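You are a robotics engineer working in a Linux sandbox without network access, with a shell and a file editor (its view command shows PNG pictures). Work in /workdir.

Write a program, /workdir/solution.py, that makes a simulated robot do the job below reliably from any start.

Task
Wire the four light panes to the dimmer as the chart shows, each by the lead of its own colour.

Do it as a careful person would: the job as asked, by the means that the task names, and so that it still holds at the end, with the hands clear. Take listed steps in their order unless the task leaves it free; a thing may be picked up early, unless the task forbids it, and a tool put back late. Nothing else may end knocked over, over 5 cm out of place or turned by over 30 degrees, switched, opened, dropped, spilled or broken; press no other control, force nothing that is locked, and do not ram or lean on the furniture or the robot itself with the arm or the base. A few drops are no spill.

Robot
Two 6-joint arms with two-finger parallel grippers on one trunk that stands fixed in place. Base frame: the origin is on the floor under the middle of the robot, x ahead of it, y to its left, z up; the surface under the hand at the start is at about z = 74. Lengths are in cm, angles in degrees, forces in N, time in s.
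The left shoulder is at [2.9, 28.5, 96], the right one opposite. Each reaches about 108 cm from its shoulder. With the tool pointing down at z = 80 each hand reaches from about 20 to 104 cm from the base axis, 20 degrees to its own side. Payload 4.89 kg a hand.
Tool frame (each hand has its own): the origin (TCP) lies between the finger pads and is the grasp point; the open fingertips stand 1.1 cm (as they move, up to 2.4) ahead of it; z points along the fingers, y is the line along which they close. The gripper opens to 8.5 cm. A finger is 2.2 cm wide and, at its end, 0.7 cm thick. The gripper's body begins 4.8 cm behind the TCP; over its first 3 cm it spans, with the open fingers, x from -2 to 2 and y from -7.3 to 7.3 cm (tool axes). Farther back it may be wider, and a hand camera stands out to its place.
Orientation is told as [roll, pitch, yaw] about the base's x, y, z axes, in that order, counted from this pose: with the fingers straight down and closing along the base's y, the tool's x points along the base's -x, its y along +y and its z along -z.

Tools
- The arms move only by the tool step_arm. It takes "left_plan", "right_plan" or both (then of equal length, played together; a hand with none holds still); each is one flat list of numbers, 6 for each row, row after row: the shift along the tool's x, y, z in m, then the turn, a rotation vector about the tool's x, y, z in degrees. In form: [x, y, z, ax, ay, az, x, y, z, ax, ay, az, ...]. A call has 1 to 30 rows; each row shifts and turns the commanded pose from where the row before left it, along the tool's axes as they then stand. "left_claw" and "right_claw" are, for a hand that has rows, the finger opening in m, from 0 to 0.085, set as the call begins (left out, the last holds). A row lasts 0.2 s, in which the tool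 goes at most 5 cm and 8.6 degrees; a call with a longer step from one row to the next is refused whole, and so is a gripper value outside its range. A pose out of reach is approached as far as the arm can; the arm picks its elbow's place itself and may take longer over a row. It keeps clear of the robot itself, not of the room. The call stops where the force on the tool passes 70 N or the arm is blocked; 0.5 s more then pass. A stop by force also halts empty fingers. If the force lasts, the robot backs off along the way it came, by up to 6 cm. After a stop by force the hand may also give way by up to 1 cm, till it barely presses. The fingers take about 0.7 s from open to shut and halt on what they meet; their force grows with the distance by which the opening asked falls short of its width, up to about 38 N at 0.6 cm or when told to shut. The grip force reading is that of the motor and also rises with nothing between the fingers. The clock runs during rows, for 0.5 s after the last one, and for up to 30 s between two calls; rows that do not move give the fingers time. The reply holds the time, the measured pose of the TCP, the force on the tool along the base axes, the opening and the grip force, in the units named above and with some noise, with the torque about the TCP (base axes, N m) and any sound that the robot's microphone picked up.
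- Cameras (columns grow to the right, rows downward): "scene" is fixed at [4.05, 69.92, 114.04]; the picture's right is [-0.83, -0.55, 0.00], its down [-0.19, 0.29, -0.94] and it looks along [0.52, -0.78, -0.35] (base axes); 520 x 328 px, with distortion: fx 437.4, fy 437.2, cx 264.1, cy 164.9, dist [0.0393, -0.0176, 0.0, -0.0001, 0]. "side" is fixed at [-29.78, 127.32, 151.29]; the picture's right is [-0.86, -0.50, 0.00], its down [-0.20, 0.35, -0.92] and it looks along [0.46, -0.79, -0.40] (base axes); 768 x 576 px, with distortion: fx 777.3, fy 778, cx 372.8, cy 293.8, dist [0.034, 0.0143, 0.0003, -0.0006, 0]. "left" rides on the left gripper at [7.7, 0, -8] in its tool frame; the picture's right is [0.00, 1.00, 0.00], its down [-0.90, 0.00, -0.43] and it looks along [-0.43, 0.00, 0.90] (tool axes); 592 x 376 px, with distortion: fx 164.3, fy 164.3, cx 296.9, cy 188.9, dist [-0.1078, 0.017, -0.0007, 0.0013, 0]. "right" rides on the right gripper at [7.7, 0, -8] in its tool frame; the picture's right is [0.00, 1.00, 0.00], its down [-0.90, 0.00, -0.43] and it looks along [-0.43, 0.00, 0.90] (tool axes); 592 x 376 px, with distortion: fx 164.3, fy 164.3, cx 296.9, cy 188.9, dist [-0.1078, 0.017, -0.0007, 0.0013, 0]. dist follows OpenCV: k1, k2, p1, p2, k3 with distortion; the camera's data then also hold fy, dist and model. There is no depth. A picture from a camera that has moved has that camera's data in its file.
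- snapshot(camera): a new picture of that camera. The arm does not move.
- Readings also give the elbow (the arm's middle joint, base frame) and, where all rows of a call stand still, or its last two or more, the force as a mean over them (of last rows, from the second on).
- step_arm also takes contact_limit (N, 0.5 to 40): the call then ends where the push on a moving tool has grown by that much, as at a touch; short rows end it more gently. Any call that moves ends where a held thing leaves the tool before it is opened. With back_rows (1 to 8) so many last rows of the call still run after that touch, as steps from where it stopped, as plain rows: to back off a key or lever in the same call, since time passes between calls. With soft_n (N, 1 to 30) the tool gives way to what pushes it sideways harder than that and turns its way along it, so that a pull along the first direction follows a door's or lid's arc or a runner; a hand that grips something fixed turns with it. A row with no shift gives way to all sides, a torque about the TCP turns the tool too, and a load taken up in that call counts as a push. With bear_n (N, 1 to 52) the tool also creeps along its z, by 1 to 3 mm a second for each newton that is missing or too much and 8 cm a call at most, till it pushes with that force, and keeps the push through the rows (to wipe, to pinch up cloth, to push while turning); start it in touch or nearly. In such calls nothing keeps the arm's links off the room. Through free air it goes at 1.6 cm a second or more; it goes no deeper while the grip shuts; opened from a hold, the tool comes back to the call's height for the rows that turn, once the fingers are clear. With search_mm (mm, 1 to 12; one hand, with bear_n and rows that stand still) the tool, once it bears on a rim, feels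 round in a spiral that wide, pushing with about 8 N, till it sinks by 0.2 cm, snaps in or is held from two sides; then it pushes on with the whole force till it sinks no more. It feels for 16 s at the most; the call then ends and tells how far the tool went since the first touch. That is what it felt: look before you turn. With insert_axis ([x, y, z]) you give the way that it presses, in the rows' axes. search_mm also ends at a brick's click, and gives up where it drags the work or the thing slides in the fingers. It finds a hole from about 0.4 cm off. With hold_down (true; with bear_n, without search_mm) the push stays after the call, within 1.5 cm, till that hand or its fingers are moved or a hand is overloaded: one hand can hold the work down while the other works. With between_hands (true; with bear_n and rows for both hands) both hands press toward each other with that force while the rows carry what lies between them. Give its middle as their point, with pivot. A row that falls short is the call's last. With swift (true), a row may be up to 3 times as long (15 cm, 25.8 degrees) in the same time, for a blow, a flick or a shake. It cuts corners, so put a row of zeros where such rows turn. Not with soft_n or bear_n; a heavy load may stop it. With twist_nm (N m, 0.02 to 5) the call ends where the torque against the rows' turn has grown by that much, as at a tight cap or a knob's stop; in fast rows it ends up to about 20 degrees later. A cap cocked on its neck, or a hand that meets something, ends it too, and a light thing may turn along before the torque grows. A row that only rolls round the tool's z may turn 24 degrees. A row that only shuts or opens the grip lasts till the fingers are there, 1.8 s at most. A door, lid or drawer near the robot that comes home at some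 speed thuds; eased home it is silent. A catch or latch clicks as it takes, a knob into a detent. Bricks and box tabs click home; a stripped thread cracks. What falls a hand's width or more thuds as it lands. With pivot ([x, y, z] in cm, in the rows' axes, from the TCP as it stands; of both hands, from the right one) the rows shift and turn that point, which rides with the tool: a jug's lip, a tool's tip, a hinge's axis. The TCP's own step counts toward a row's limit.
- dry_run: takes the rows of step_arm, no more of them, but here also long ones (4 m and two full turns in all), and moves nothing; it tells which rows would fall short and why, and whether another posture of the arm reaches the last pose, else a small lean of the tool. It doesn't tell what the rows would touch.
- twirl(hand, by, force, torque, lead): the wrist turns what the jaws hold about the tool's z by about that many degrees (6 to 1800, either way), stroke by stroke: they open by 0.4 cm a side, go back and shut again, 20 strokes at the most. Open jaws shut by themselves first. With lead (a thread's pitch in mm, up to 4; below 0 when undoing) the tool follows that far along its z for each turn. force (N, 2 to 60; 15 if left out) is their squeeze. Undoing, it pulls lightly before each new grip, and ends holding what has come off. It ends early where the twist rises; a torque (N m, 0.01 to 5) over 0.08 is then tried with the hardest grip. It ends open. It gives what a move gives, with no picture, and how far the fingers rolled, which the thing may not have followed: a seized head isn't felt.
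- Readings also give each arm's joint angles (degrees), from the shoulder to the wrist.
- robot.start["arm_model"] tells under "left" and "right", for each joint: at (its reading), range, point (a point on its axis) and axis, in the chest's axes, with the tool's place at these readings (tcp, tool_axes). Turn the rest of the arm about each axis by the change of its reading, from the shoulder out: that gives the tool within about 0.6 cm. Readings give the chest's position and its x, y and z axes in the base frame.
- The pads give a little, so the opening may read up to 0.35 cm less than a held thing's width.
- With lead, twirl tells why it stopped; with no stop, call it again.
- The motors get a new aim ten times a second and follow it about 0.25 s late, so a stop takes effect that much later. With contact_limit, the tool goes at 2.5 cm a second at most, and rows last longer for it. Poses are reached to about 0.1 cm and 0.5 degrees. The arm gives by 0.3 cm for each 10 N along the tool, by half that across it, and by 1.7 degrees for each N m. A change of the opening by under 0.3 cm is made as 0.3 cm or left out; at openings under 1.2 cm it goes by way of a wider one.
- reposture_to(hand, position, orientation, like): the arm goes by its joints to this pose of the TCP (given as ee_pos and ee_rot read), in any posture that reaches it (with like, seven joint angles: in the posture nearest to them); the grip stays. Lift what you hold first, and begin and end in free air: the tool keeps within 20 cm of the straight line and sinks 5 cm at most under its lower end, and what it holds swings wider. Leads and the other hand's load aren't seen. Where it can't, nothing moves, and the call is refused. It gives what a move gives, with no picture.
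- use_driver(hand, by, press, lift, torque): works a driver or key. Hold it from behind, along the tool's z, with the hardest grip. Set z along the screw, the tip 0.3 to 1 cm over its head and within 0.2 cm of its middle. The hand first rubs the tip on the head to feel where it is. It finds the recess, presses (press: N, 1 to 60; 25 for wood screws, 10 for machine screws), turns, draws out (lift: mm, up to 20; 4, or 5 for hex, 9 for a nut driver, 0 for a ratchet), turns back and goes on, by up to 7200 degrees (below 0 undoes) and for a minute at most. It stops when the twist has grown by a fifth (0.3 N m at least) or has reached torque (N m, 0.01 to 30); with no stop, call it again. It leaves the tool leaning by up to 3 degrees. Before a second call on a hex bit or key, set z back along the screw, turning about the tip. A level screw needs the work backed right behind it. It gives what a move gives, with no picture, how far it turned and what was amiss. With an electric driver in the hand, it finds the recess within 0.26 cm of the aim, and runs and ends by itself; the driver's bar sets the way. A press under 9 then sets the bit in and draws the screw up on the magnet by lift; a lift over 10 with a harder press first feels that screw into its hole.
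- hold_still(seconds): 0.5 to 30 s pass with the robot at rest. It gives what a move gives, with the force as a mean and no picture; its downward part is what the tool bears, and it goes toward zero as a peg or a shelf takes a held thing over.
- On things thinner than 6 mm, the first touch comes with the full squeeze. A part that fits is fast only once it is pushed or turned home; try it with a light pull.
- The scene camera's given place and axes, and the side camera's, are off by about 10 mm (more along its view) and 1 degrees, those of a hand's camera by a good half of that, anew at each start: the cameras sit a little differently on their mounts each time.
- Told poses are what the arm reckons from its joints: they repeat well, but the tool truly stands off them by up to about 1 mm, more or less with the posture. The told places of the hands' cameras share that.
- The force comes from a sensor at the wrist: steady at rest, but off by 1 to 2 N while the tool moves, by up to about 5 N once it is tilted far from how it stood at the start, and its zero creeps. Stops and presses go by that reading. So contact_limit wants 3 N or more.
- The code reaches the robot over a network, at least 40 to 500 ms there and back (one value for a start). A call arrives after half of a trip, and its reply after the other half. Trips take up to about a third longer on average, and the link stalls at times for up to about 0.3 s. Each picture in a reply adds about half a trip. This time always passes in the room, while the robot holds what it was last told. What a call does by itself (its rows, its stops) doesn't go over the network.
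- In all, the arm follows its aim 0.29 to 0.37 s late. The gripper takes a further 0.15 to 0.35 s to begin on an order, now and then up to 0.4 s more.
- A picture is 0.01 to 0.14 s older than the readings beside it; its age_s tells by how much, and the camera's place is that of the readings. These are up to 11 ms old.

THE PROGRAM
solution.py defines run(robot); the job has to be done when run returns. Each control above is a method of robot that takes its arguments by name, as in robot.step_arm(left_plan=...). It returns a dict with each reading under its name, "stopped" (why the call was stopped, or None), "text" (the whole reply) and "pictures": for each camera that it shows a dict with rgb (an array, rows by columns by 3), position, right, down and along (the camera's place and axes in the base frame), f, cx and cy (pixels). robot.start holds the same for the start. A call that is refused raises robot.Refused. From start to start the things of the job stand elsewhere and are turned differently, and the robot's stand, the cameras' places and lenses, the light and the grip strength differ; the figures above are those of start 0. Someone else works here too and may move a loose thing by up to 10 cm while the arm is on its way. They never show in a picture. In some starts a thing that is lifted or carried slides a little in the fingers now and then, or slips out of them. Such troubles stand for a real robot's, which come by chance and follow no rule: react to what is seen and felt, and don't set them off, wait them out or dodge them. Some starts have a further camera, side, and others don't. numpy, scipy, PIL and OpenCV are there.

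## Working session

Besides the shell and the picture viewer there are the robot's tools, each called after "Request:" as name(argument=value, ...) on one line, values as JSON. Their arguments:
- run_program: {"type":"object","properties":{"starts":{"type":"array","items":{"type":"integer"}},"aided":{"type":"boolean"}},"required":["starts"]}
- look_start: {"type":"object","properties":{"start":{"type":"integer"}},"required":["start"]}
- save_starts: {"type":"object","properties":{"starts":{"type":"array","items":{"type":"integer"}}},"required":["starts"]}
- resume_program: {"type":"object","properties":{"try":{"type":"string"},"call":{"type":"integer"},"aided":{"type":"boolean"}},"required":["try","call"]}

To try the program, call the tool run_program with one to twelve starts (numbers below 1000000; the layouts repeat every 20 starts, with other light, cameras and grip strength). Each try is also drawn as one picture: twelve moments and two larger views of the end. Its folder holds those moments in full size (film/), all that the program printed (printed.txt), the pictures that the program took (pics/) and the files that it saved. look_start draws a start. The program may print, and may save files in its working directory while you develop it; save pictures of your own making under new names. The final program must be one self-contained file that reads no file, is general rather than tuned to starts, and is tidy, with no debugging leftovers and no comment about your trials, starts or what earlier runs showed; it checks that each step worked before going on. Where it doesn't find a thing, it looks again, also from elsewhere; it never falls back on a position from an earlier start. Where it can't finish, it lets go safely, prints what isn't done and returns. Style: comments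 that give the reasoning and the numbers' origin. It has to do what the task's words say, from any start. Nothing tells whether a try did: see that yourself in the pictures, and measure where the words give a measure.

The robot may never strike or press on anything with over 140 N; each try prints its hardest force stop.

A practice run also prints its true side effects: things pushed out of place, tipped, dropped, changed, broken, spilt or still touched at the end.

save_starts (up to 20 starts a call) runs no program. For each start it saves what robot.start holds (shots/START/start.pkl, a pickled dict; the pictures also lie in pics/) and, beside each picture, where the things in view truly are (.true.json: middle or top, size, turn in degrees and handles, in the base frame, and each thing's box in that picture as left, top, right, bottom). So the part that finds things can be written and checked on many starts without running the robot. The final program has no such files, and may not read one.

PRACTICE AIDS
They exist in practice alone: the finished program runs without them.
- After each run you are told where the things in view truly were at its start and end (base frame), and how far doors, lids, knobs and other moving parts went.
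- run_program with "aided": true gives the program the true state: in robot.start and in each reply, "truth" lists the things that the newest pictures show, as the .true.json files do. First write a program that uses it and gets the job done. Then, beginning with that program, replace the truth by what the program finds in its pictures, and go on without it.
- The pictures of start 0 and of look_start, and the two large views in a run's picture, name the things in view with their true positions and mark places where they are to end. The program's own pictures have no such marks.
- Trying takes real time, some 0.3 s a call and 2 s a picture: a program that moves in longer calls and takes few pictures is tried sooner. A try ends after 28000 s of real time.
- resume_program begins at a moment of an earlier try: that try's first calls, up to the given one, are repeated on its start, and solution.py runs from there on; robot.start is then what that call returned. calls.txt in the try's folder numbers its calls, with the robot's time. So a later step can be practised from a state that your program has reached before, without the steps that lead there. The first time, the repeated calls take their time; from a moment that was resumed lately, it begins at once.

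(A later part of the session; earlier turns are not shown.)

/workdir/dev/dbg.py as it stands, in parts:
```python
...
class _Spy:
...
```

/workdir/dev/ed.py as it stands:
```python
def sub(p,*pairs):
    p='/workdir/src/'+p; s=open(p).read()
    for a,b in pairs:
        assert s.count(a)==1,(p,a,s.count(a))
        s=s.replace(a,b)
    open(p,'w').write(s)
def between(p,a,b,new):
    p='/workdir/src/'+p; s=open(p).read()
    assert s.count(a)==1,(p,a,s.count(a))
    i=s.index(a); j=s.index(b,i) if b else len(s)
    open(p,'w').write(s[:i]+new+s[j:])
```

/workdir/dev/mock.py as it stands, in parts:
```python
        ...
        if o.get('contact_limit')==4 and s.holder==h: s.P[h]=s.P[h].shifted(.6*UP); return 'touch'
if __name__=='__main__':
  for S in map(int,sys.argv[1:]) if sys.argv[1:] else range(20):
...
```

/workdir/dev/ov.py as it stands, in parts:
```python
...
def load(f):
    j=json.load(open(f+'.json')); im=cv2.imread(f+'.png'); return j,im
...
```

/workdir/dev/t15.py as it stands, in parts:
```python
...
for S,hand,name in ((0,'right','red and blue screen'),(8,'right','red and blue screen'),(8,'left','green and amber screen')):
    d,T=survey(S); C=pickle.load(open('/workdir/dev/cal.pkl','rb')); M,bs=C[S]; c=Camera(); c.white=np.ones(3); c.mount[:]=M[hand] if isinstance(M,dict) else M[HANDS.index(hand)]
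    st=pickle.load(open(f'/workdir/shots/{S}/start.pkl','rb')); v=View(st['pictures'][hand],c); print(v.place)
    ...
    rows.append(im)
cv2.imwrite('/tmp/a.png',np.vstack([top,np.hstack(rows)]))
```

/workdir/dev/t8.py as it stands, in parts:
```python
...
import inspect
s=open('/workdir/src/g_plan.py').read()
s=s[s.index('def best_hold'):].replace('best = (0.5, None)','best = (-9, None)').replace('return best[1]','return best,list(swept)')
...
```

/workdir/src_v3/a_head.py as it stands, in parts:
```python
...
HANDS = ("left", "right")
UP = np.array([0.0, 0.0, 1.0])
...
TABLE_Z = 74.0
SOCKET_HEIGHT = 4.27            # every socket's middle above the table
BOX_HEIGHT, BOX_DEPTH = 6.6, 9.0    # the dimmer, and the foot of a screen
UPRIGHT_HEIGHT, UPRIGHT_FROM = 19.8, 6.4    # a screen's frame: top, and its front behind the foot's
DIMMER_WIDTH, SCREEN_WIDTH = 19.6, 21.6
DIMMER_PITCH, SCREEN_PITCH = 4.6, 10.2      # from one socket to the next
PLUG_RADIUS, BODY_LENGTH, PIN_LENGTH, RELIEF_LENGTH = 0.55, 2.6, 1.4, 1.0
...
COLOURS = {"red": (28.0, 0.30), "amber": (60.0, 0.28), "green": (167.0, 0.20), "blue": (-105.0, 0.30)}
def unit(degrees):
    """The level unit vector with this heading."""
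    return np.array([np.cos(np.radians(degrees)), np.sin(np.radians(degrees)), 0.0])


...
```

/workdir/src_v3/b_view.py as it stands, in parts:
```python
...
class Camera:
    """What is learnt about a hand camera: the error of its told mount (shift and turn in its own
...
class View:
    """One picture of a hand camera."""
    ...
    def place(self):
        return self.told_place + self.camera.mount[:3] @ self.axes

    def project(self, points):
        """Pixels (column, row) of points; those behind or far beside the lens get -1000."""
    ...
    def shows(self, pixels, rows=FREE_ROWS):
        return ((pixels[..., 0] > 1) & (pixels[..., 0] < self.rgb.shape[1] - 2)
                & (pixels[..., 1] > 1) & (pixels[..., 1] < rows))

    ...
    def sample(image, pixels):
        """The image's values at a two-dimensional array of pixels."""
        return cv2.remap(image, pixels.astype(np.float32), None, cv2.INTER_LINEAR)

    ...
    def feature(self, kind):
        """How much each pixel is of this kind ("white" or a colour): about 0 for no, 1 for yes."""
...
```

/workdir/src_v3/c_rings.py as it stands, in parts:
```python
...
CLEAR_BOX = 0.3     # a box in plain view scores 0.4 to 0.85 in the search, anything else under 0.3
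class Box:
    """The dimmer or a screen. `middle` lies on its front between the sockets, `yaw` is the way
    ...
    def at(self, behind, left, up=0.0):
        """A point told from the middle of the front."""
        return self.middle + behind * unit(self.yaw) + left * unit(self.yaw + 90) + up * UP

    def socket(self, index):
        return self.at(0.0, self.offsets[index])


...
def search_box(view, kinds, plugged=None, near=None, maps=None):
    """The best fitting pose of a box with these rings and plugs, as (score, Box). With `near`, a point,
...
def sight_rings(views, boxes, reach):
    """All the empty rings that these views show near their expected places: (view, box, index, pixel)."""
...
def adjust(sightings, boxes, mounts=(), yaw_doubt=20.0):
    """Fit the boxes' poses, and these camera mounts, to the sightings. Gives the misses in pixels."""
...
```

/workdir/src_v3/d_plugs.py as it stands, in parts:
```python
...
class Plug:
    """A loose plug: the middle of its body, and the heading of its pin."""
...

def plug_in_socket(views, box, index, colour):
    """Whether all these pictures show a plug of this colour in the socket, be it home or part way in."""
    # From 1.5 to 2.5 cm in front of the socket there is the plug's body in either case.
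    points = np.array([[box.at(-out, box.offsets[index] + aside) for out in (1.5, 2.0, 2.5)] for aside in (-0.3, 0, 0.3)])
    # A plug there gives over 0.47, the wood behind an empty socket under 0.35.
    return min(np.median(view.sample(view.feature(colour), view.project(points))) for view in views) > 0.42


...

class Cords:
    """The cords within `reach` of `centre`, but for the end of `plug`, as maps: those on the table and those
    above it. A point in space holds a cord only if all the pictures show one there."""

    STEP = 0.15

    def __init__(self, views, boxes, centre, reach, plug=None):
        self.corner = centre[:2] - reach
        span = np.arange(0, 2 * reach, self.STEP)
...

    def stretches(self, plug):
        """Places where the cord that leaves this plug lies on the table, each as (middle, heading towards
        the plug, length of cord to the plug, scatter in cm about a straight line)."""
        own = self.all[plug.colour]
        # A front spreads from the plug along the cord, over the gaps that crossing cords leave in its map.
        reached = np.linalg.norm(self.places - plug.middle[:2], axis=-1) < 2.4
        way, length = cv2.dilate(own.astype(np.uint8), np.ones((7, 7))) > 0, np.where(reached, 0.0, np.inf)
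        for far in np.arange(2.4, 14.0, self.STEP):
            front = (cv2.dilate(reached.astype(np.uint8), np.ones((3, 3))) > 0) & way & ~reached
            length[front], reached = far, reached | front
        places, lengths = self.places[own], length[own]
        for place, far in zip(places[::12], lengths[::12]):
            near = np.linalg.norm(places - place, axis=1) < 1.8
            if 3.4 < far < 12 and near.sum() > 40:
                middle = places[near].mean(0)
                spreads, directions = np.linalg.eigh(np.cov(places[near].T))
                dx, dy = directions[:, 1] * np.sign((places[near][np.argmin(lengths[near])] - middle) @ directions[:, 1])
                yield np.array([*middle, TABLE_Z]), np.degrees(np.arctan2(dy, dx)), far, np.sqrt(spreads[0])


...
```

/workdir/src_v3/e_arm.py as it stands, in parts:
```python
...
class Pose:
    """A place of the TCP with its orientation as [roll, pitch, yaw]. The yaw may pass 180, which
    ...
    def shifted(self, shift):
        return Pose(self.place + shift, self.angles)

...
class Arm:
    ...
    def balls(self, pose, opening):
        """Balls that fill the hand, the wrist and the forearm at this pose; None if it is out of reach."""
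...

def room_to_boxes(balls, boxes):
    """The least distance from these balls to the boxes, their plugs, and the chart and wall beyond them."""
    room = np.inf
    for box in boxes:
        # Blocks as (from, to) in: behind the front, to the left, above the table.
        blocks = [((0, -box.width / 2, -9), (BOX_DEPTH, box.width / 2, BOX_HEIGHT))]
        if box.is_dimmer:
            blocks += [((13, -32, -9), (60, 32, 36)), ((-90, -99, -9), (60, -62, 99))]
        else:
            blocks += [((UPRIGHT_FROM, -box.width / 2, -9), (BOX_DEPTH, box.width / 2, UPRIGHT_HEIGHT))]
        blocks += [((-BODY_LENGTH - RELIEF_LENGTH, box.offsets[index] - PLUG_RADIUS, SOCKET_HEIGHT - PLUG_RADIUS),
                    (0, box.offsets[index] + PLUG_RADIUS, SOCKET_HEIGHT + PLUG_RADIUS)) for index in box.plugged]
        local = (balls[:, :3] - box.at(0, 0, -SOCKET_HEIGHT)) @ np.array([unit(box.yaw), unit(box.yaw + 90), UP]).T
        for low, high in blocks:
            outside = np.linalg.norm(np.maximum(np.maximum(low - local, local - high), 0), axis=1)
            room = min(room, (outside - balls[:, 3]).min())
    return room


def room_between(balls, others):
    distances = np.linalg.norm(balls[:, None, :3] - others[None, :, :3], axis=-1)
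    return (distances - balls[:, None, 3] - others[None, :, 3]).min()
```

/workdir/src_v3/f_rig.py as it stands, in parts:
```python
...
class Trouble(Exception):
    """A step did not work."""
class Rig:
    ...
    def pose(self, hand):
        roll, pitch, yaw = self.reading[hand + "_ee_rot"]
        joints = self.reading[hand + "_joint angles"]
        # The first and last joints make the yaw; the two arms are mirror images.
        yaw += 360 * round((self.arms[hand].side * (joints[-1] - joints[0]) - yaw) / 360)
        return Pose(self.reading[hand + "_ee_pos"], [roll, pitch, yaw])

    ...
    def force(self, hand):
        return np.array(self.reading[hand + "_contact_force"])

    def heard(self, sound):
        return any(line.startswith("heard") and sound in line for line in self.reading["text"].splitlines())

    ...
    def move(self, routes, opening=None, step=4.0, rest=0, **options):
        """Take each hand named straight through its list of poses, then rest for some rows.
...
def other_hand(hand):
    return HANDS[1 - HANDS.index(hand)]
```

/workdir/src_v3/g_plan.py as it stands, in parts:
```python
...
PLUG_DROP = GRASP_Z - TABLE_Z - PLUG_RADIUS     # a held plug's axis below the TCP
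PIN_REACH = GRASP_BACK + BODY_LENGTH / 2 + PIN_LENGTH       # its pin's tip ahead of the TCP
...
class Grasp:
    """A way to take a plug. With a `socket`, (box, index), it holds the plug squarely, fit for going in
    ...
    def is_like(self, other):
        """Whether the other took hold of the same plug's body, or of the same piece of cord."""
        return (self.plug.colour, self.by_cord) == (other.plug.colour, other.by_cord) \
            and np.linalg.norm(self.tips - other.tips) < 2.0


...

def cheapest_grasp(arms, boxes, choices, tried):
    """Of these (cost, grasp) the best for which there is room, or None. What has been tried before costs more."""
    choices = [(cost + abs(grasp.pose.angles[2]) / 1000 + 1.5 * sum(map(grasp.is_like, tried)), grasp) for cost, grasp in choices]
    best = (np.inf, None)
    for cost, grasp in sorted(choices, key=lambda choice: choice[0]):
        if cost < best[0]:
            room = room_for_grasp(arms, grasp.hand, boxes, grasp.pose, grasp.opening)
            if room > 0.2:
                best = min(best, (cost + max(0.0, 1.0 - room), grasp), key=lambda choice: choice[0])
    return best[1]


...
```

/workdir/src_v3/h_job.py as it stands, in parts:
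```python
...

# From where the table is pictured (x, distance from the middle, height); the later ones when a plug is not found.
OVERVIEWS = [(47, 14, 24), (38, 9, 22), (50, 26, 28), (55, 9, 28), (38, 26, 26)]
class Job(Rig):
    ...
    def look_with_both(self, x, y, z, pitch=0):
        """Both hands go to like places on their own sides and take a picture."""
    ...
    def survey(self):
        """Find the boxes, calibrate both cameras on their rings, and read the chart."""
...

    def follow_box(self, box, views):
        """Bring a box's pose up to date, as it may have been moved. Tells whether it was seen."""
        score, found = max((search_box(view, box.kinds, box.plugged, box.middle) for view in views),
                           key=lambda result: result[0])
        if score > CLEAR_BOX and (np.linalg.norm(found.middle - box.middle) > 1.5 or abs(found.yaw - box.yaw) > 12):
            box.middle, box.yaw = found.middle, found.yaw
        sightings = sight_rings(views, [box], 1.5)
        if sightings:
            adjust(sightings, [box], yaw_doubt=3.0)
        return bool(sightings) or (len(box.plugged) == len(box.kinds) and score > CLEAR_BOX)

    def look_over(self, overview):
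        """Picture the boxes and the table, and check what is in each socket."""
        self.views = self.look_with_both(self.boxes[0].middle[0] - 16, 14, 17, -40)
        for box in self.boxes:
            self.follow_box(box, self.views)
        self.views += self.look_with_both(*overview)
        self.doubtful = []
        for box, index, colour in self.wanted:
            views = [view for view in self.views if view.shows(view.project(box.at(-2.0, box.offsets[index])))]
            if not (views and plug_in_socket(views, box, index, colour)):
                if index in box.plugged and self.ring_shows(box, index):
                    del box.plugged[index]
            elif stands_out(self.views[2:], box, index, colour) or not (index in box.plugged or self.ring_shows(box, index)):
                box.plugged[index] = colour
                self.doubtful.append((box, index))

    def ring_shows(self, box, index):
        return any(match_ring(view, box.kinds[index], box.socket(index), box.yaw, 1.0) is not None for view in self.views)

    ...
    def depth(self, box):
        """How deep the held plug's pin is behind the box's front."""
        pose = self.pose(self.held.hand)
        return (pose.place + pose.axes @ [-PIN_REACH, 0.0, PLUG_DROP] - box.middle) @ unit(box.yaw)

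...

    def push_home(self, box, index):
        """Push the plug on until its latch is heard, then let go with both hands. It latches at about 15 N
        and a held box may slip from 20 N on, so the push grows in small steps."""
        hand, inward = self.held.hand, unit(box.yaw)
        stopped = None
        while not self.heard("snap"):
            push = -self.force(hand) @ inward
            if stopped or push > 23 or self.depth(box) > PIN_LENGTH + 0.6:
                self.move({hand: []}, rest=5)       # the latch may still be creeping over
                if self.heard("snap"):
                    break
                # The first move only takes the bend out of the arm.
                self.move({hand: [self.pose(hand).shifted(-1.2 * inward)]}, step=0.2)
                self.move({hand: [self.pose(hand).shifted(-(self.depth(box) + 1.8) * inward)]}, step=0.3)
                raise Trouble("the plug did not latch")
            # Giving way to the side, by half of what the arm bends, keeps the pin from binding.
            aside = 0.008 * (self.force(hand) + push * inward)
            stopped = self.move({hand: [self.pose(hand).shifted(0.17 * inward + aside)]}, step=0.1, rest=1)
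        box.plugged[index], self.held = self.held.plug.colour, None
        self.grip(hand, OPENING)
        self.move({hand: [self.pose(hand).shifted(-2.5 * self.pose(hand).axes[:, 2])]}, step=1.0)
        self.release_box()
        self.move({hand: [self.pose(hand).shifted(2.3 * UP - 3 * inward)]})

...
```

Request:
resume_program(try="017_start6", call=70, aided=true)

```text
start 6: the program ran to its end; ended at 154 s after 7 calls; force stops 0; side effects: lp screen a is still touched; lp green lead a is still touched; picture: runs/018_start6/film.png
truly, at the start (base frame, cm): green lead middle [48.5, -19.1, 74.3]; green plug middle [47.3, -5.6, 74.6], turned -109.0 degrees; green plug middle [52.1, -4.2, 74.6], turned -178.0 degrees; amber lead middle [36.8, 27.0, 74.2]; amber plug middle [34.6, 12.6, 74.5], turned 14.0 degrees; amber plug middle [39.4, 12.6, 74.5], turned 5.0 degrees; red lead middle [48.0, 26.5, 74.2]; red plug middle [45.5, 12.1, 74.5], turned 13.0 degrees; red plug middle [50.3, 12.1, 74.5], turned 5.0 degrees; blue lead middle [48.9, -7.6, 74.2]; blue plug middle [38.4, 2.5, 74.5], turned 37.0 degrees; blue plug middle [42.3, 5.4, 74.5], turned 42.0 degrees; red and blue screen middle [61.6, -23.9, 83.9], turned -98.0 degrees; green and amber screen middle [63.4, 24.4, 83.9], turned -103.0 degrees; dimmer middle [62.2, 0.2, 77.3], turned -95.0 degrees; brass thumb nut middle [65.5, 40.0, 74.7], turned 90.0 degrees
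truly, at the end (base frame, cm): green lead middle [46.6, 17.1, 75.0]; green plug middle [59.2, 30.7, 78.2], turned 136.0 degrees; green plug middle [53.0, -4.6, 74.6], turned 18.0 degrees; amber lead middle [36.6, 26.9, 74.2]; amber plug middle [34.6, 12.6, 74.6], turned 10.0 degrees; amber plug middle [39.2, 12.6, 74.6], turned -174.0 degrees; red lead middle [48.0, 26.5, 74.2]; red plug middle [45.5, 12.1, 74.6], turned 43.0 degrees; red plug middle [50.3, 12.1, 74.5], turned 16.0 degrees; blue lead middle [49.4, -6.6, 74.2]; blue plug middle [41.4, 5.6, 74.6], turned 33.0 degrees; blue plug middle [42.7, 5.8, 74.6], turned 37.0 degrees; green and amber screen middle [63.5, 24.4, 83.9], turned -103.0 degrees; brass thumb nut middle [65.5, 40.0, 74.7], turned 90.0 degrees; brass thumb nut middle [60.0, 43.0, 74.7], turned 90.0 degrees; brass thumb nut middle [65.5, 46.0, 74.7], turned 90.0 degrees
t 143.5 ['chest position', 'chest axes', 'arm_model']
start        d0.67 ang [ -0.2   0.4 -13.6] F [-10.2  -1.    3. ] Mpin [-0.038 -0.181  0.016] 
push         d0.72 ang [ -0.2   0.5 -13.7] F [-12.8  -1.8   3.8] Mpin [-0.05  -0.147  0.004] 
push         d0.73 ang [ -0.1   1.  -13.7] F [-17.6  -0.5   2.7] Mpin [-0.049 -0.201 -0.005] 
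tilt -1.5 0  d0.83 ang [ -0.2  -0.7 -13.8] F [-12.2  -1.6   2.1] Mpin [-0.035 -0.163 -0.008] 
tilt -1.5 0  d0.90 ang [  0.   -2.2 -14. ] F [-14.6  -1.9   3.6] Mpin [-0.021 -0.199  0.02 ] 
tilt 3 0     d1.15 ang [ -0.1   0.3 -13.9] F [-9.2 -1.  -0.3] Mpin [-0.045 -0.304  0.066] 
tilt 1.5 0   d1.16 ang [ -0.2   2.1 -13.9] F [-13.8  -2.3   0.7] Mpin [-0.032 -0.363  0.038] 
tilt -1.5 0  d1.33 ang [ -0.1   0.9 -13.9] F [-13.2  -2.2   0. ] Mpin [-0.059 -0.138  0.024] SNAP
```

```bash
cd /workdir; cat > /tmp/e.py <<'EOF'
from ed import *
# A: chart and wall do not turn with the dimmer
sub('a_head.py',('''UPRIGHT_HEIGHT, UPRIGHT_FROM = 19.8, 6.4    # a screen's frame: top, and its front behind the foot's
''','''FRAME_HEIGHT, FRAME_FROM, FRAME_THICKNESS = 19.8, 5.6, 1.4      # a screen's frame: its top; its front behind the foot's
'''))
between('e_arm.py','def room_to_boxes','def room_between','''def room_to_blocks(balls, origin, yaw, blocks):
    """The least distance from these balls to blocks, each given as (from, to) in: behind the origin, to its left, above the table."""
    local = (balls[:, :3] - [*origin[:2], TABLE_Z]) @ np.array([unit(yaw), unit(yaw + 90), UP]).T
    return min((np.linalg.norm(np.maximum(np.maximum(low - local, local - high), 0), axis=1) - balls[:, 3]).min()
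               for low, high in blocks)


def room_to_boxes(balls, boxes):
    """The least distance from these balls to the boxes and their plugs, the chart behind them and the wall on the right."""
    room = np.inf
    for box in boxes:
        blocks = [((0, -box.width / 2, -9), (BOX_DEPTH, box.width / 2, BOX_HEIGHT))]
        if box.is_dimmer:
            beyond = [((13, -32, -9), (60, 32, 10)), ((18, -32, -9), (60, 32, 36)), ((-90, -99, -9), (60, -62, 99))]
            room = min(room, room_to_blocks(balls, box.middle, 0.0, beyond))
        else:
            blocks += [((FRAME_FROM, -box.width / 2, -9), (FRAME_FROM + FRAME_THICKNESS, box.width / 2, FRAME_HEIGHT))]
        blocks += [((-BODY_LENGTH - RELIEF_LENGTH, box.offsets[index] - PLUG_RADIUS, SOCKET_HEIGHT - PLUG_RADIUS),
                    (0, box.offsets[index] + PLUG_RADIUS, SOCKET_HEIGHT + PLUG_RADIUS)) for index in box.plugged]
        room = min(room, room_to_blocks(balls, box.middle, box.yaw, blocks))
    return room


''')
# D: rocking
sub('h_job.py',('''# From where the table is pictured''','''# A pin that binds in its socket is rocked by these (pitch, yaw) under this push. A plug latches at 12 to 17 N,
# and a held box may slip from 18 N on, so more than that is tried last.
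ROCKING = [(sign * tilt * np.array(way), push) for push, tilt in ((16.5, 1.5), (16.5, 2.5), (19.0, 2.0), (22.0, 2.0))
           for way in ((1, 0), (0, 1)) for sign in (-1, 1)]

# From where the table is pictured'''))
between('h_job.py','    def push_home','        box.plugged[index], self.held','''    def push_home(self, box, index):
        """Push the plug on in small steps until its latch is heard, then let go with both hands."""
        hand, inward = self.held.hand, unit(box.yaw)
        roll, rocking = self.pose(hand).angles[0], list(ROCKING)
        pin = np.array([0.5 - PIN_REACH, 0.0, PLUG_DROP])       # the middle of its part in the socket, in the tool's axes
        for _ in range(40):
            if self.heard("snap") or not rocking or self.depth(box) > PIN_LENGTH + 0.6:
                break
            here, push = self.pose(hand), -self.force(hand) @ inward
            (pitch, turn), wanted = rocking.pop(0) if push > 14.5 else ((0, 0), 18.0)
            goal = Pose(here.place + here.axes @ pin, [roll, pitch, box.yaw + turn])
            # The arm gives by 0.05 cm for each newton at the pin. Yielding to the side also keeps the pin from binding.
            shift = np.clip(0.05 * (wanted - push), -0.1, 0.17) * inward + 0.008 * (self.force(hand) + push * inward)
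            if self.move({hand: [goal.shifted(shift - goal.axes @ pin)]}, step=0.1, rest=1):
                break
        if not self.heard("snap"):
            self.move({hand: []}, rest=5)       # the latch may still be creeping over
        if not self.heard("snap"):
            # The first move only takes the bend out of the arm.
            self.move({hand: [Pose(self.pose(hand).place - 1.2 * inward, [roll, 0, box.yaw])]}, step=0.2)
            self.move({hand: [self.pose(hand).shifted(-(self.depth(box) + 1.8) * inward)]}, step=0.3)
            raise Trouble("the plug did not latch")
''')
EOF
PYTHONPATH=dev python /tmp/e.py; grep -n "UPRIGHT" src/*.py dev/*.py | head
cat > dev/w2.py <<'EOF'

def run(robot):
    import re
    st=robot.start
    cases={144:([59.11,25.54,78.28],-13.6,'left'),271:([56.00,0.48,78.27],2.6,'left'),501:([55.21,-9.54,78.28],-2.9,'left'),**MORE}
    mid,yaw,hand=cases[min(cases,key=lambda t:abs(t-st['t']))]
    spy=_Spy(robot); J=Job(spy); box=Box(('a','b'),mid,yaw); J.held=Grasp(Plug('red',np.zeros(3),0,1),hand,J.pose(hand)); J.holder=other_hand(hand)
    try: J.push_home(box,0)
    except Trouble as e: print(e)
    print(re.sub(r' t\d+/\d+| g1\S+','',open('log.txt').read()))
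MORE={}
EOF
dev/ctx.sh 017_start4 442 8 12 | cut -c1-150; dev/ctx.sh 017_start4 614 8 12 | cut -c1-150;  dev/mk.sh dev/dbg.py dev/w2.py
```

```text
  #434 t906/1265 R 1r [46.87,-27.58,85.73] [0.0,-14.9,-13.3] F[0.2,0.4,-1.2] g1.08 {'cl': 4.5}  lF[-2,5,45]
  #435 t908/1267 R 1r [47.35,-27.09,85.43] [0.1,-7.2,-12.8] F[0.2,0.6,-1.6] g1.08 {'cl': 4.5}  lF[-3,5,45]
  #436 t909/1269 R 1r [47.76,-26.48,85.00] [-0.1,-0.1,-13.4] F[0.6,0.4,-0.8] g1.08 {'cl': 4.5}  lF[-3,5,47]
  #437 t912/1273 R 3r [47.78,-26.58,80.24] [0.0,-0.1,-13.4] F[0.4,0.9,-0.3] g1.08 {'cl': 4.5}  lF[-3,5,47]
  #438 t912/1275 R 1r [48.05,-26.53,80.11] [-0.1,-0.1,-13.0] F[0.3,0.6,-0.6] g1.08 {'cl': 12}  lF[-3,5,47]
  #439 t914/1276 R 2r [48.14,-26.55,80.18] [0.3,0.2,-13.4] F[0.5,1.1,-0.9] g1.08 {'cl': 8}  lF[-3,5,47]
  #440 t916/1281 R 13r [48.92,-26.84,80.31] [-0.3,0.2,-13.2] F[-1.5,0.3,2.3] g1.08 {'cl': 11} STOP row 12 (right hand): limit lF[-2,5,46]
  #441 t918/1283 R 2r [48.05,-26.46,80.11] [0.0,-0.3,-13.2] F[0.5,0.6,-0.8] g1.08   lF[-2,5,46]
  #442 t919/1284 R 1r [48.10,-26.60,80.47] [0.0,-0.2,-13.2] F[0.4,1.0,-0.9] g1.08 {'cl': 12}  lF[-3,5,46]
  #443 t922/1290 R 13r [49.10,-26.89,80.33] [-0.1,0.7,-13.3] F[-8.8,1.9,0.7] g1.08 {'cl': 11}  lF[-2,4,46]
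> push_home (Box(red [52.61,-22.41,78.27] -13.2 [0]) 1)
  #444 t923/1292 R 3r [49.14,-26.93,80.34] [-0.1,0.8,-13.3] F[-11.6,2.4,1.6] g1.08   lF[-2,4,46]
  #445 t925/1293 R 3r [49.19,-26.94,80.35] [-0.1,1.1,-13.3] F[-15.2,3.0,0.3] g1.08   lF[-2,4,46]
  #446 t926/1294 R 3r [49.28,-26.94,80.33] [-0.1,1.1,-13.2] F[-15.9,3.3,0.2] g1.08   lF[-2,4,46]
  #447 t928/1296 R 3r [49.38,-26.97,80.32] [-0.2,1.2,-13.3] F[-17.7,2.5,0.0] g1.08   lF[-1,3,46]
  #448 t929/1297 R 3r [49.67,-27.09,80.24] [-0.2,1.2,-13.3] F[-16.8,1.5,-1.1] g1.08   lF[0,2,45]
  #449 t930/1299 R 3r [49.84,-27.18,80.25] [-0.2,1.1,-13.2] F[-16.3,1.6,-0.4] g1.08   lF[1,1,44]
  #450 t932/1301 R 3r [49.96,-27.24,80.24] [-0.1,1.2,-13.2] F[-18.1,2.6,-0.2] g1.08   lF[2,-0,44]
  #451 t933/1303 R 3r [50.23,-27.31,80.22] [-0.1,1.1,-13.3] F[-14.1,2.1,-1.7] g1.08   lF[3,-1,44]
  #452 t934/1304 R 3r [50.26,-27.32,80.23] [-0.2,1.3,-13.3] F[-18.7,2.0,-1.9] g1.08   lF[3,-1,44]
  #453 t936/1306 R 3r [50.39,-27.38,80.19] [-0.2,1.3,-13.3] F[-19.2,1.1,0.0] g1.08   lF[4,-2,43]

  #607 t1273/1689 R 5r [51.25,-4.55,86.65] [0.0,-29.9,2.4] F[-0.7,1.0,-2.4] g1.08 {'cl': 4.5}  lF[-4,-1,45]
  #608 snap right
> find_hole (Box(white [56.13,0.48,78.27] 2.4 [0, 3, 1]) 2 12.00)
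  #609 t1274/1693 R 2r [51.76,-3.76,86.09] [4.0,-20.0,2.5] F[0.1,0.3,-2.3] g1.08 {'cl': 4.5}  lF[-3,-1,45]
  #610 t1276/1695 R 2r [52.08,-3.18,85.54] [8.1,-10.0,2.0] F[0.0,0.1,-2.3] g1.08 {'cl': 4.5}  lF[-4,-1,45]
  #611 t1277/1698 R 2r [52.47,-2.36,84.98] [12.1,0.1,2.7] F[0.2,0.5,-0.9] g1.08 {'cl': 4.5}  lF[-4,-1,45]
  #612 t1280/1703 R 3r [52.53,-2.37,80.18] [12.1,0.0,2.2] F[0.5,1.0,-0.9] g1.08 {'cl': 4.5}  lF[-2,0,47]
  #613 t1280/1705 R 1r [52.81,-2.31,80.08] [12.1,0.0,2.2] F[-0.1,0.7,-1.2] g1.08 {'cl': 12}  lF[-2,0,47]
  #614 t1284/1710 R 13r [53.98,-2.37,80.14] [11.5,0.2,2.6] F[-7.5,-1.1,-1.3] g1.08 {'cl': 11}  lF[-1,0,46]
> push_home (Box(white [56.13,0.48,78.27] 2.4 [0, 3, 1]) 2)
  #615 t1285/1712 R 3r [54.17,-2.34,80.12] [11.5,0.3,2.6] F[-6.3,-1.0,-4.3] g1.08   lF[-2,0,46]
  #616 t1287/1714 R 3r [54.18,-2.34,80.12] [11.5,0.3,2.6] F[-11.7,-2.1,-0.6] g1.08   lF[-1,0,46]
  #617 t1288/1715 R 3r [54.19,-2.34,80.13] [11.5,0.5,2.7] F[-15.7,-2.3,0.2] g1.08   lF[-1,0,46]
  #618 t1289/1717 R 3r [54.26,-2.32,80.15] [11.5,0.8,2.7] F[-20.7,-3.3,1.8] g1.08   lF[-0,-0,46]
  #619 t1291/1719 R 3r [54.29,-2.33,80.15] [11.6,0.8,2.9] F[-22.5,-1.3,2.0] g1.08   lF[-0,-0,46]
  #620 t1292/1720 R 3r [54.31,-2.33,80.15] [11.5,0.9,2.8] F[-24.9,-2.7,2.8] g1.08   lF[-0,0,45]
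  #621 t1294/1722 R 5r [54.31,-2.35,80.13] [11.5,0.9,2.8] F[-24.5,-2.4,2.8] g1.08   lF[-0,0,45]
  #622 t1296/1724 R 6r [54.26,-2.34,80.09] [11.6,-0.3,2.6] F[5.8,1.2,-7.4] g1.08   lF[-2,0,47]
  #623 t1298/1730 R 10r [51.25,-2.50,80.24] [11.6,-0.2,2.7] F[0.8,0.9,-1.1] g1.08   lF[-1,-0,46]
! TROUBLE in push_home : the plug did not latch
! TROUBLE in plug_in : the plug did not latch
```

Request:
resume_program(try="017_start6", call=70, aided=true)

```text
start 6: the program ran to its end; ended at 159 s after 10 calls; force stops 0; side effects: none; picture: runs/019_start6/film.png
truly, at the start (base frame, cm): green lead middle [48.5, -19.1, 74.3]; green plug middle [47.3, -5.6, 74.6], turned -109.0 degrees; green plug middle [52.1, -4.2, 74.6], turned -178.0 degrees; amber lead middle [36.8, 27.0, 74.2]; amber plug middle [34.6, 12.6, 74.5], turned 14.0 degrees; amber plug middle [39.4, 12.6, 74.5], turned 5.0 degrees; red lead middle [48.0, 26.5, 74.2]; red plug middle [45.5, 12.1, 74.5], turned 13.0 degrees; red plug middle [50.3, 12.1, 74.5], turned 5.0 degrees; blue lead middle [48.9, -7.6, 74.2]; blue plug middle [38.4, 2.5, 74.5], turned 37.0 degrees; blue plug middle [42.3, 5.4, 74.5], turned 42.0 degrees; red and blue screen middle [61.6, -23.9, 83.9], turned -98.0 degrees; green and amber screen middle [63.4, 24.4, 83.9], turned -103.0 degrees; dimmer middle [62.2, 0.2, 77.3], turned -95.0 degrees; brass thumb nut middle [65.5, 40.0, 74.7], turned 90.0 degrees
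truly, at the end (base frame, cm): green lead middle [46.5, 17.1, 75.0]; green plug middle [59.2, 30.7, 78.2], turned 142.0 degrees; green plug middle [53.0, -4.6, 74.6], turned 18.0 degrees; amber lead middle [36.6, 26.9, 74.2]; amber plug middle [34.6, 12.6, 74.6], turned 13.0 degrees; amber plug middle [39.2, 12.6, 74.6], turned -174.0 degrees; red lead middle [48.0, 26.5, 74.2]; red plug middle [45.5, 12.1, 74.6], turned 43.0 degrees; red plug middle [50.3, 12.1, 74.5], turned 16.0 degrees; blue lead middle [49.4, -6.6, 74.2]; blue plug middle [41.4, 5.6, 74.6], turned 33.0 degrees; blue plug middle [42.7, 5.8, 74.6], turned 37.0 degrees; green and amber screen middle [63.5, 24.4, 83.9], turned -103.0 degrees; brass thumb nut middle [60.0, 43.0, 74.7], turned 90.0 degrees; brass thumb nut middle [65.5, 40.0, 74.7], turned 90.0 degrees; brass thumb nut middle [65.5, 46.0, 74.7], turned 90.0 degrees
> push_home (Box(a [59.11,25.54,78.28] -13.6 []) 0)
  #1 L 3r [58.15,30.97,80.23] [0.0,0.4,-13.7] F[-12.5,1.2,3.7]   rF[-5,-2,46]
  #2 L 3r [58.23,30.94,80.20] [-0.3,0.3,-13.7] F[-15.9,3.7,4.0]   rF[-5,-2,45]
  #3 L 2r [58.21,30.95,80.11] [0.0,-1.5,-13.4] F[-13.2,1.4,1.8]   rF[-5,-2,45]
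  #4 L 4r [58.50,30.88,80.16] [-0.3,-0.5,-13.5] F[-12.2,0.8,0.1]   rF[-6,-2,46]
  #5 L 3r [58.54,30.87,80.18] [-0.1,0.1,-13.8] F[-13.9,3.9,1.2]   rF[-5,-2,46]
  #6 L 3r [58.70,30.81,80.18] [-0.4,0.1,-13.4] F[-14.5,2.5,0.7]   heard: snap rF[-5,-2,46]
  #7 L 1r [58.72,30.80,80.15] [-0.3,0.0,-13.4] F[-0.7,0.5,-0.3] g2.25 {'left_claw': 0.022}  rF[-6,-2,46]
  #8 L 3r [59.14,30.76,82.75] [-0.1,-0.5,-13.4] F[-0.5,0.0,-1.0] g2.25   rF[-6,-2,46]
  #9 R 3r [59.27,19.57,85.17] [-8.0,-32.6,43.4] F[-0.6,1.4,-0.4] g0.0  
  #10 L 1r [56.20,31.47,85.09] [-0.3,-0.4,-13.5] F[0.2,-0.3,-0.6] g2.25
```

Request:
resume_program(try="017_start4", call=130, aided=true)

```text
start 4: the program ran to its end; ended at 287 s after 11 calls; force stops 0; side effects: none; picture: runs/020_start4/film.png
truly, at the start (base frame, cm): green lead middle [41.4, -29.3, 74.3]; green plug middle [42.1, -14.8, 74.5], turned -11.0 degrees; green plug middle [46.8, -15.7, 74.5], turned -7.0 degrees; amber lead middle [39.4, 14.3, 74.2]; amber plug middle [29.8, 3.5, 74.5], turned -6.0 degrees; amber plug middle [33.7, 0.8, 74.5], turned -16.0 degrees; red lead middle [44.8, 19.6, 74.3]; red plug middle [40.0, 5.9, 74.6], turned -25.0 degrees; red plug middle [44.7, 5.0, 74.5], turned -7.0 degrees; blue lead middle [39.2, -31.8, 74.4]; blue plug middle [33.0, -18.5, 74.5], turned 38.0 degrees; blue plug middle [37.7, -17.5, 74.6], turned 10.0 degrees; green and amber screen middle [57.7, 23.7, 83.9], turned -84.0 degrees; red and blue screen middle [57.1, -23.5, 83.9], turned -103.0 degrees; dimmer middle [60.5, 0.7, 77.3], turned -87.0 degrees; wiring chart middle [80.7, 0.0, 91.3], turned -101.0 degrees
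truly, at the end (base frame, cm): green lead middle [40.8, 12.9, 75.7]; green plug middle [51.5, 28.2, 78.2], turned -82.0 degrees; green plug middle [54.8, 2.8, 78.2], turned -88.0 degrees; amber lead middle [38.1, 16.0, 74.2]; amber plug middle [27.5, 7.1, 74.6], turned 160.0 degrees; amber plug middle [29.5, 5.3, 74.6], turned -63.0 degrees; red lead middle [44.7, 19.6, 74.3]; red plug middle [39.9, 5.9, 74.6], turned -41.0 degrees; red plug middle [44.7, 5.0, 74.5], turned -7.0 degrees; blue lead middle [40.8, 3.8, 75.9]; blue plug middle [27.1, 1.6, 74.5], turned 103.0 degrees; blue plug middle [26.6, 2.7, 74.6], turned -88.0 degrees; dimmer middle [60.6, 0.7, 77.3], turned -87.0 degrees; wiring chart middle [80.7, 0.0, 91.3], turned -101.0 degrees; red and blue screen middle [57.1, -23.5, 83.9], turned -103.0 degrees; green and amber screen middle [57.7, 23.7, 83.9], turned -84.0 degrees
> push_home (Box(a [56.00,0.48,78.27] 2.6 []) 0)
  #1 L 3r [53.85,3.10,80.13] [-11.8,0.2,2.3] F[-4.7,1.9,0.9]   rF[-11,-3,46]
  #2 L 3r [53.90,3.09,80.13] [-12.1,0.3,2.7] F[-9.7,1.9,2.0]   rF[-11,-3,46]
  #3 L 3r [53.98,3.08,80.09] [-11.5,0.0,2.6] F[-11.2,0.4,2.0]   rF[-11,-2,46]
  #4 L 3r [54.04,3.05,80.08] [-12.1,-0.3,2.8] F[-12.3,0.7,2.2]   rF[-10,-2,45]
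  #5 L 3r [54.12,3.09,80.14] [-11.7,0.5,2.5] F[-17.7,2.2,3.8]   rF[-10,-3,45]
  #6 L 3r [54.10,3.10,80.05] [-11.8,-1.5,2.4] F[-13.8,-2.2,2.1]   rF[-10,-2,46]
  #7 L 4r [54.48,3.09,80.09] [-11.7,-0.4,2.8] F[-9.2,-1.0,-0.4]   heard: snap rF[-10,-2,46]
  #8 L 1r [54.46,3.10,80.10] [-11.8,-0.6,2.7] F[0.3,-0.1,0.3] g2.24 {'left_claw': 0.022}  rF[-11,-2,46]
  #9 L 3r [54.78,3.67,82.65] [-11.8,-0.6,2.8] F[0.7,0.2,0.1] g2.24   rF[-10,-2,46]
  #10 R 3r [60.75,-3.19,85.31] [24.2,-0.1,2.6] F[-0.4,0.5,-1.0] g0.0  
  #11 L 1r [51.81,3.52,84.87] [-11.8,-0.7,2.8] F[0.7,0.3,0.7] g2.24
```

Request:
resume_program(try="017_start13", call=263, aided=true)

```text
start 13: the program ran to its end; ended at 534 s after 24 calls; force stops 0; side effects: none; picture: runs/021_start13/film.png
truly, at the start (base frame, cm): green lead middle [43.0, -29.7, 74.2]; green plug middle [39.0, -15.7, 74.5], turned 152.0 degrees; green plug middle [43.8, -15.1, 74.5], turned 11.0 degrees; amber lead middle [38.8, 23.7, 74.2]; amber plug middle [37.8, 9.2, 74.5], turned 19.0 degrees; amber plug middle [42.6, 9.6, 74.5], turned 10.0 degrees; red lead middle [49.3, 20.0, 74.2]; red plug middle [46.5, 5.7, 74.5], turned 12.0 degrees; red plug middle [51.3, 5.6, 74.5], turned 4.0 degrees; blue lead middle [30.6, -21.2, 74.2]; blue plug middle [29.0, -6.7, 74.5], turned 148.0 degrees; blue plug middle [33.8, -7.0, 74.5], turned 1.0 degrees; green and amber screen middle [59.2, 13.8, 83.9], turned -87.0 degrees; red and blue screen middle [59.3, -33.1, 83.9], turned -94.0 degrees; brass thumb nut middle [60.5, 30.0, 74.7], turned 90.0 degrees; brass thumb nut middle [55.0, 33.0, 74.7], turned 90.0 degrees
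truly, at the end (base frame, cm): green lead middle [41.0, 5.8, 76.0]; green plug middle [53.3, 18.6, 78.2], turned 90.0 degrees; green plug middle [54.5, -6.9, 78.2], turned 87.0 degrees; amber lead middle [41.4, 18.6, 74.9]; amber plug middle [37.3, 7.9, 74.6], turned -151.0 degrees; amber plug middle [53.8, 8.4, 78.2], turned -90.0 degrees; red lead middle [41.5, -14.6, 76.0]; red plug middle [54.0, -27.6, 78.2], turned -95.0 degrees; red plug middle [54.8, -2.4, 78.2], turned 87.0 degrees; blue lead middle [30.7, -21.6, 74.2]; blue plug middle [29.0, -6.8, 74.6], turned 56.0 degrees; blue plug middle [37.4, -8.4, 74.6], turned 153.0 degrees; dimmer middle [60.0, -9.7, 77.3], turned -94.0 degrees; wiring chart middle [77.3, -9.5, 91.3], turned -95.0 degrees; red and blue screen middle [59.3, -33.1, 83.9], turned -94.0 degrees; green and amber screen middle [59.2, 13.8, 83.9], turned -87.0 degrees
> push_home (Box(a [55.21,-9.54,78.28] -2.9 []) 0)
  #1 L 3r [53.04,-6.70,80.24] [-11.5,-0.5,-2.9] F[-6.2,3.2,-0.1]   rF[-10,-2,44]
  #2 L 3r [53.07,-6.69,80.28] [-11.7,0.3,-3.0] F[-8.6,2.2,0.0]   rF[-10,-2,44]
  #3 L 3r [53.28,-6.69,80.25] [-11.8,0.1,-3.1] F[-9.3,1.7,-0.4]   rF[-10,-2,44]
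  #4 L 3r [53.29,-6.71,80.25] [-11.8,-0.1,-2.7] F[-12.4,3.3,-1.1]   rF[-9,-2,44]
  #5 L 3r [53.31,-6.71,80.26] [-11.5,0.2,-2.9] F[-17.2,1.2,2.0]   rF[-9,-2,43]
  #6 L 3r [53.27,-6.71,80.17] [-11.8,-1.5,-3.0] F[-16.2,0.3,2.3]   rF[-9,-1,43]
  #7 L 3r [53.37,-6.69,80.29] [-11.7,1.2,-2.9] F[-15.1,1.9,-1.0]   rF[-9,-2,43]
  #8 L 3r [53.37,-6.64,80.25] [-11.9,0.3,-4.2] F[-15.9,0.4,-0.6]   rF[-9,-1,43]
  #9 L 3r [53.36,-6.73,80.24] [-11.6,0.1,-1.7] F[-18.3,2.3,0.3]   rF[-8,-2,43]
  #10 L 4r [53.35,-6.70,80.15] [-11.6,-2.5,-2.9] F[-11.9,0.7,0.5]   rF[-9,-1,43]
  #11 L 4r [53.44,-6.65,80.19] [-12.0,-0.4,-3.0] F[-16.6,1.3,0.1]   rF[-8,-1,43]
  #12 L 3r [53.57,-6.69,80.28] [-11.7,2.3,-2.8] F[-15.0,2.2,-2.7]   rF[-8,-1,43]
  #13 L 3r [53.61,-6.57,80.20] [-11.5,0.6,-4.8] F[-14.1,1.7,-1.3]   rF[-7,-0,43]
  #14 L 3r [53.60,-6.61,80.18] [-11.6,0.1,-3.5] F[-17.8,2.6,-0.3]   rF[-7,-0,43]
  #15 L 3r [53.60,-6.72,80.15] [-11.6,-0.1,-0.5] F[-16.3,4.6,0.0]   rF[-7,-0,42]
  #16 L 3r [53.74,-6.63,80.08] [-11.9,-1.9,-2.9] F[-13.3,1.1,-1.4]   rF[-7,-0,42]
  #17 L 4r [54.02,-6.68,80.14] [-11.8,-0.6,-2.8] F[-13.9,1.7,-1.2]   rF[-8,-0,45]
  #18 L 3r [54.07,-6.68,80.15] [-11.5,0.2,-3.0] F[-17.9,3.0,-0.7]   rF[-8,-0,45]
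  #19 L 3r [54.15,-6.67,80.16] [-11.8,2.0,-2.9] F[-17.7,3.1,-1.9]   rF[-8,-0,45]
  #20 L 3r [54.30,-6.60,80.12] [-11.6,0.4,-4.7] F[-13.2,1.1,-2.3]   heard: snap rF[-8,0,45]
  #21 L 1r [54.37,-6.60,80.11] [-11.6,0.3,-4.6] F[0.2,0.4,0.3] g2.22 {'left_claw': 0.022}  rF[-8,0,46]
  #22 L 3r [54.63,-6.11,82.51] [-11.9,0.1,-4.6] F[-4.2,0.0,-2.9] g2.22   rF[-7,1,46]
  #23 R 3r [59.42,-15.62,85.47] [11.8,0.0,-3.4] F[-0.4,-0.3,-0.4] g0.0  
  #24 L 1r [51.74,-5.91,85.04] [-11.8,-0.4,-4.6] F[0.7,1.2,-0.3] g2.22
```

```bash
cd /workdir; cat > /tmp/e.py <<'EOF'
from ed import *
sub('h_job.py',('self.depth(box) > PIN_LENGTH + 0.6','self.depth(box) > PIN_LENGTH + 0.8'))
between('d_plugs.py','def plug_in_socket','class Cords','''def plug_in_socket(view, box, index, colour):
    """Whether this picture shows a plug of this colour in the socket, be it home or part way in."""
    # From 1.5 to 2.5 cm in front of the socket there is the plug's body in either case.
    points = np.array([[box.at(-out, box.offsets[index] + aside) for out in (1.5, 2.0, 2.5)] for aside in (-0.3, 0, 0.3)])
    # A plug there gives over 0.47, the wood behind an empty socket under 0.35.
    return np.median(view.sample(view.feature(colour), view.project(points))) > 0.42


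''')
sub('d_plugs.py',('''    def stretches(self, plug):''','''    def runs_under(self, box, colour):
        """Where the cord of this colour meets the box's foot, or None."""
        local = self.places - box.at(BOX_DEPTH / 2, 0.0)[:2]
        outside = np.maximum(np.abs(local @ unit(box.yaw)[:2]) - BOX_DEPTH / 2, np.abs(local @ unit(box.yaw + 90)[:2]) - box.width / 2)
        _, pieces = cv2.connectedComponents(self.low[colour].astype(np.uint8))
        # The map ends 0.3 cm short of a box. The wood's blurred edge may pass for a cord, but does not lead away from it.
        meets = self.low[colour] & (outside < 0.6) & np.isin(pieces, pieces[outside > 2.0])
        return np.array([*self.places[meets].mean(0), TABLE_Z]) if meets.any() else None

    def stretches(self, plug):'''))
between('h_job.py','    def follow_box','    def ring_shows','''    def follow_box(self, box, views):
        """Bring a box's pose up to date, as it may have been moved. Tells whether its rings were seen."""
        score, found = max((search_box(view, box.kinds, box.plugged, box.middle) for view in views),
                           key=lambda result: result[0])
        if score > CLEAR_BOX and (np.linalg.norm(found.middle - box.middle) > 1.5 or abs(found.yaw - box.yaw) > 12):
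            box.middle, box.yaw = found.middle, found.yaw
        sightings = sight_rings(views, [box], 1.5)
        if sightings:
            adjust(sightings, [box], yaw_doubt=3.0)
        return bool(sightings)

    def look_over(self, overview):
        """Picture the boxes and the table, and check what is in each socket."""
        self.views = self.look_with_both(self.boxes[0].middle[0] - 16, 14, 17, -40)
        for box in self.boxes:
            self.follow_box(box, self.views)
        self.views += self.look_with_both(*overview)
        self.doubtful = []
        for box, index, colour in self.wanted:
            # A cord may hide a plug from one camera, or pass for one, so what is believed changes only if all agree.
            seen = [plug_in_socket(view, box, index, colour) for view in self.views
                    if view.shows(view.project(box.at(-2.0, box.offsets[index])))]
            if index in box.plugged and not any(seen) and self.ring_shows(box, index):
                del box.plugged[index]
            elif index not in box.plugged and seen and all(seen) and not self.ring_shows(box, index):
                box.plugged[index] = colour
                self.doubtful.append((box, index))

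''')
between('g_plan.py','def cheapest_grasp','    best = (np.inf, None)','''def cheapest_grasp(arms, boxes, choices, tried):
    """Of these (cost, grasp) the best for which there is room, or None."""
    def surcharge(grasp):
        # Far over on the other side an arm may be stopped by the other's shoulder.
        crossing = max(0.0, -arms[grasp.hand].side * grasp.pose.place[1]) / 20
        repeats = sum(1.5 + 0.5 * (other.hand == grasp.hand) for other in tried if grasp.is_like(other))
        return crossing + repeats + abs(grasp.pose.angles[2]) / 1000

    choices = [(cost + surcharge(grasp), grasp) for cost, grasp in choices]
''')
EOF
PYTHONPATH=dev python /tmp/e.py; cat > dev/t16.py <<'EOF'
from lib import *
C=pickle.load(open('/workdir/dev/cal.pkl','rb'))
def views_of(S):
    d,T=survey(S); M,bs=C[S]; boxes=[Box(*b) for b in bs]
    cams={h:Camera() for h in HANDS}; V=[View(l['pic'],cams[l['hand']]) for l in d['log']]
    for h in HANDS: cams[h].mount[:]=M[h] if isinstance(M,dict) else M[HANDS.index(h)]
    return d,[V[2],V[3],V[0],V[1]],boxes
if __name__=='__main__':
  for S in range(20):
    d,V,boxes=views_of(S); out=[]; t=time.time()
    for b in boxes:
        c=Cords(V,boxes,b.middle,14.0)
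        for col in COLOURS:
            p=c.runs_under(b,col)
            if p is not None: out.append((b.kinds[0],col,p[:2].round(1).tolist()))
    print(S,out,round(time.time()-t,1))
EOF
cd dev; python t16.py
```

```text
0 [('green', 'amber', [64.5, 26.9]), ('red', 'amber', [62.5, -34.9])] 1.5
1 [('green', 'amber', [58.1, 34.1]), ('red', 'amber', [56.2, -34.4])] 1.5
2 [('green', 'amber', [54.6, 36.1]), ('red', 'amber', [65.4, -12.7])] 1.4
3 [('green', 'amber', [55.7, 34.8]), ('red', 'amber', [55.6, -35.4])] 1.4
4 [('white', 'amber', [65.8, -9.3]), ('green', 'amber', [54.8, 29.9]), ('red', 'amber', [52.1, -33.6])] 1.4
5 [('white', 'amber', [65.8, 1.5]), ('green', 'red', [52.2, 21.2]), ('green', 'amber', [49.7, 34.2])] 1.4
6 [('green', 'amber', [63.2, 35.7]), ('red', 'amber', [57.8, -34.3])] 1.4
7 [('green', 'red', [53.9, 12.4]), ('green', 'amber', [52.4, 33.1])] 1.4
8 [('green', 'amber', [52.9, 26.6]), ('red', 'amber', [58.0, -33.6])] 1.4
9 [('green', 'amber', [58.5, 27.9]), ('red', 'amber', [54.2, -34.4])] 1.4
10 [('green', 'amber', [63.6, 13.0]), ('red', 'amber', [49.6, -35.2]), ('red', 'green', [48.3, -31.4])] 1.5
11 [('red', 'amber', [49.5, -40.3])] 1.5
12 [('red', 'amber', [52.1, -34.4])] 1.4
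13 [('red', 'amber', [55.8, -43.7])] 1.5
14 [('white', 'amber', [70.3, -9.9]), ('green', 'amber', [63.4, 32.2]), ('red', 'amber', [58.7, -32.8])] 1.5
15 [('green', 'amber', [50.6, 35.1])] 1.5
16 [('white', 'red', [58.0, 10.5]), ('green', 'red', [60.2, 20.6]), ('green', 'amber', [63.4, 29.6]), ('red', 'amber', [59.7, -33.3])] 1.5
17 [('green', 'amber', [55.0, 35.6]), ('red', 'amber', [58.5, -26.7])] 1.5
18 [('green', 'amber', [57.9, 35.6]), ('red', 'amber', [52.2, -34.1])] 1.4
19 [('white', 'amber', [56.9, 3.9]), ('green', 'red', [53.9, 21.6]), ('green', 'amber', [55.7, 8.6]), ('red', 'amber', [56.2, -39.1])] 1.5
```

```bash
cd /workdir/dev; cat > t17.py <<'EOF'
from t16 import *
rows=[]
for S in map(int,sys.argv[1:]):
    d,V,boxes=views_of(S); row=[]
    for b in boxes[1:]:
        c=Cords(V,boxes,b.middle,14.0)
        P=np.concatenate([c.places,np.full(c.places.shape[:2]+(1,),74.15)],-1)
        v=V[2] if b.middle[1]>0 else V[3]
        im=v.sample(v.rgb,v.project(P))[...,::-1].clip(0,255).astype(np.uint8).copy(); m=im//2
        for col,bgr in dict(red=(0,0,255),amber=(0,200,255),green=(0,255,0),blue=(255,0,0)).items(): m[c.low[col]]=bgr
        px=lambda p:(int((p[1]-c.corner[1])/.15),int((p[0]-c.corner[0])/.15))
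        cv2.polylines(m,[np.array([px(b.at(i,j*b.width/2)) for i,j in((0,-1),(9,-1),(9,1),(0,1))])],True,(255,255,0),1)
        cv2.putText(im,str(S),(3,14),0,.6,(0,255,255),2); row+=[im,m]
    rows.append(np.hstack(row))
cv2.imwrite('/tmp/a.png',cv2.resize(np.vstack(rows),None,fx=1.6,fy=1.6,interpolation=cv2.INTER_NEAREST))
EOF
python t17.py 0 8 10 19
```

```text
(no output)
```

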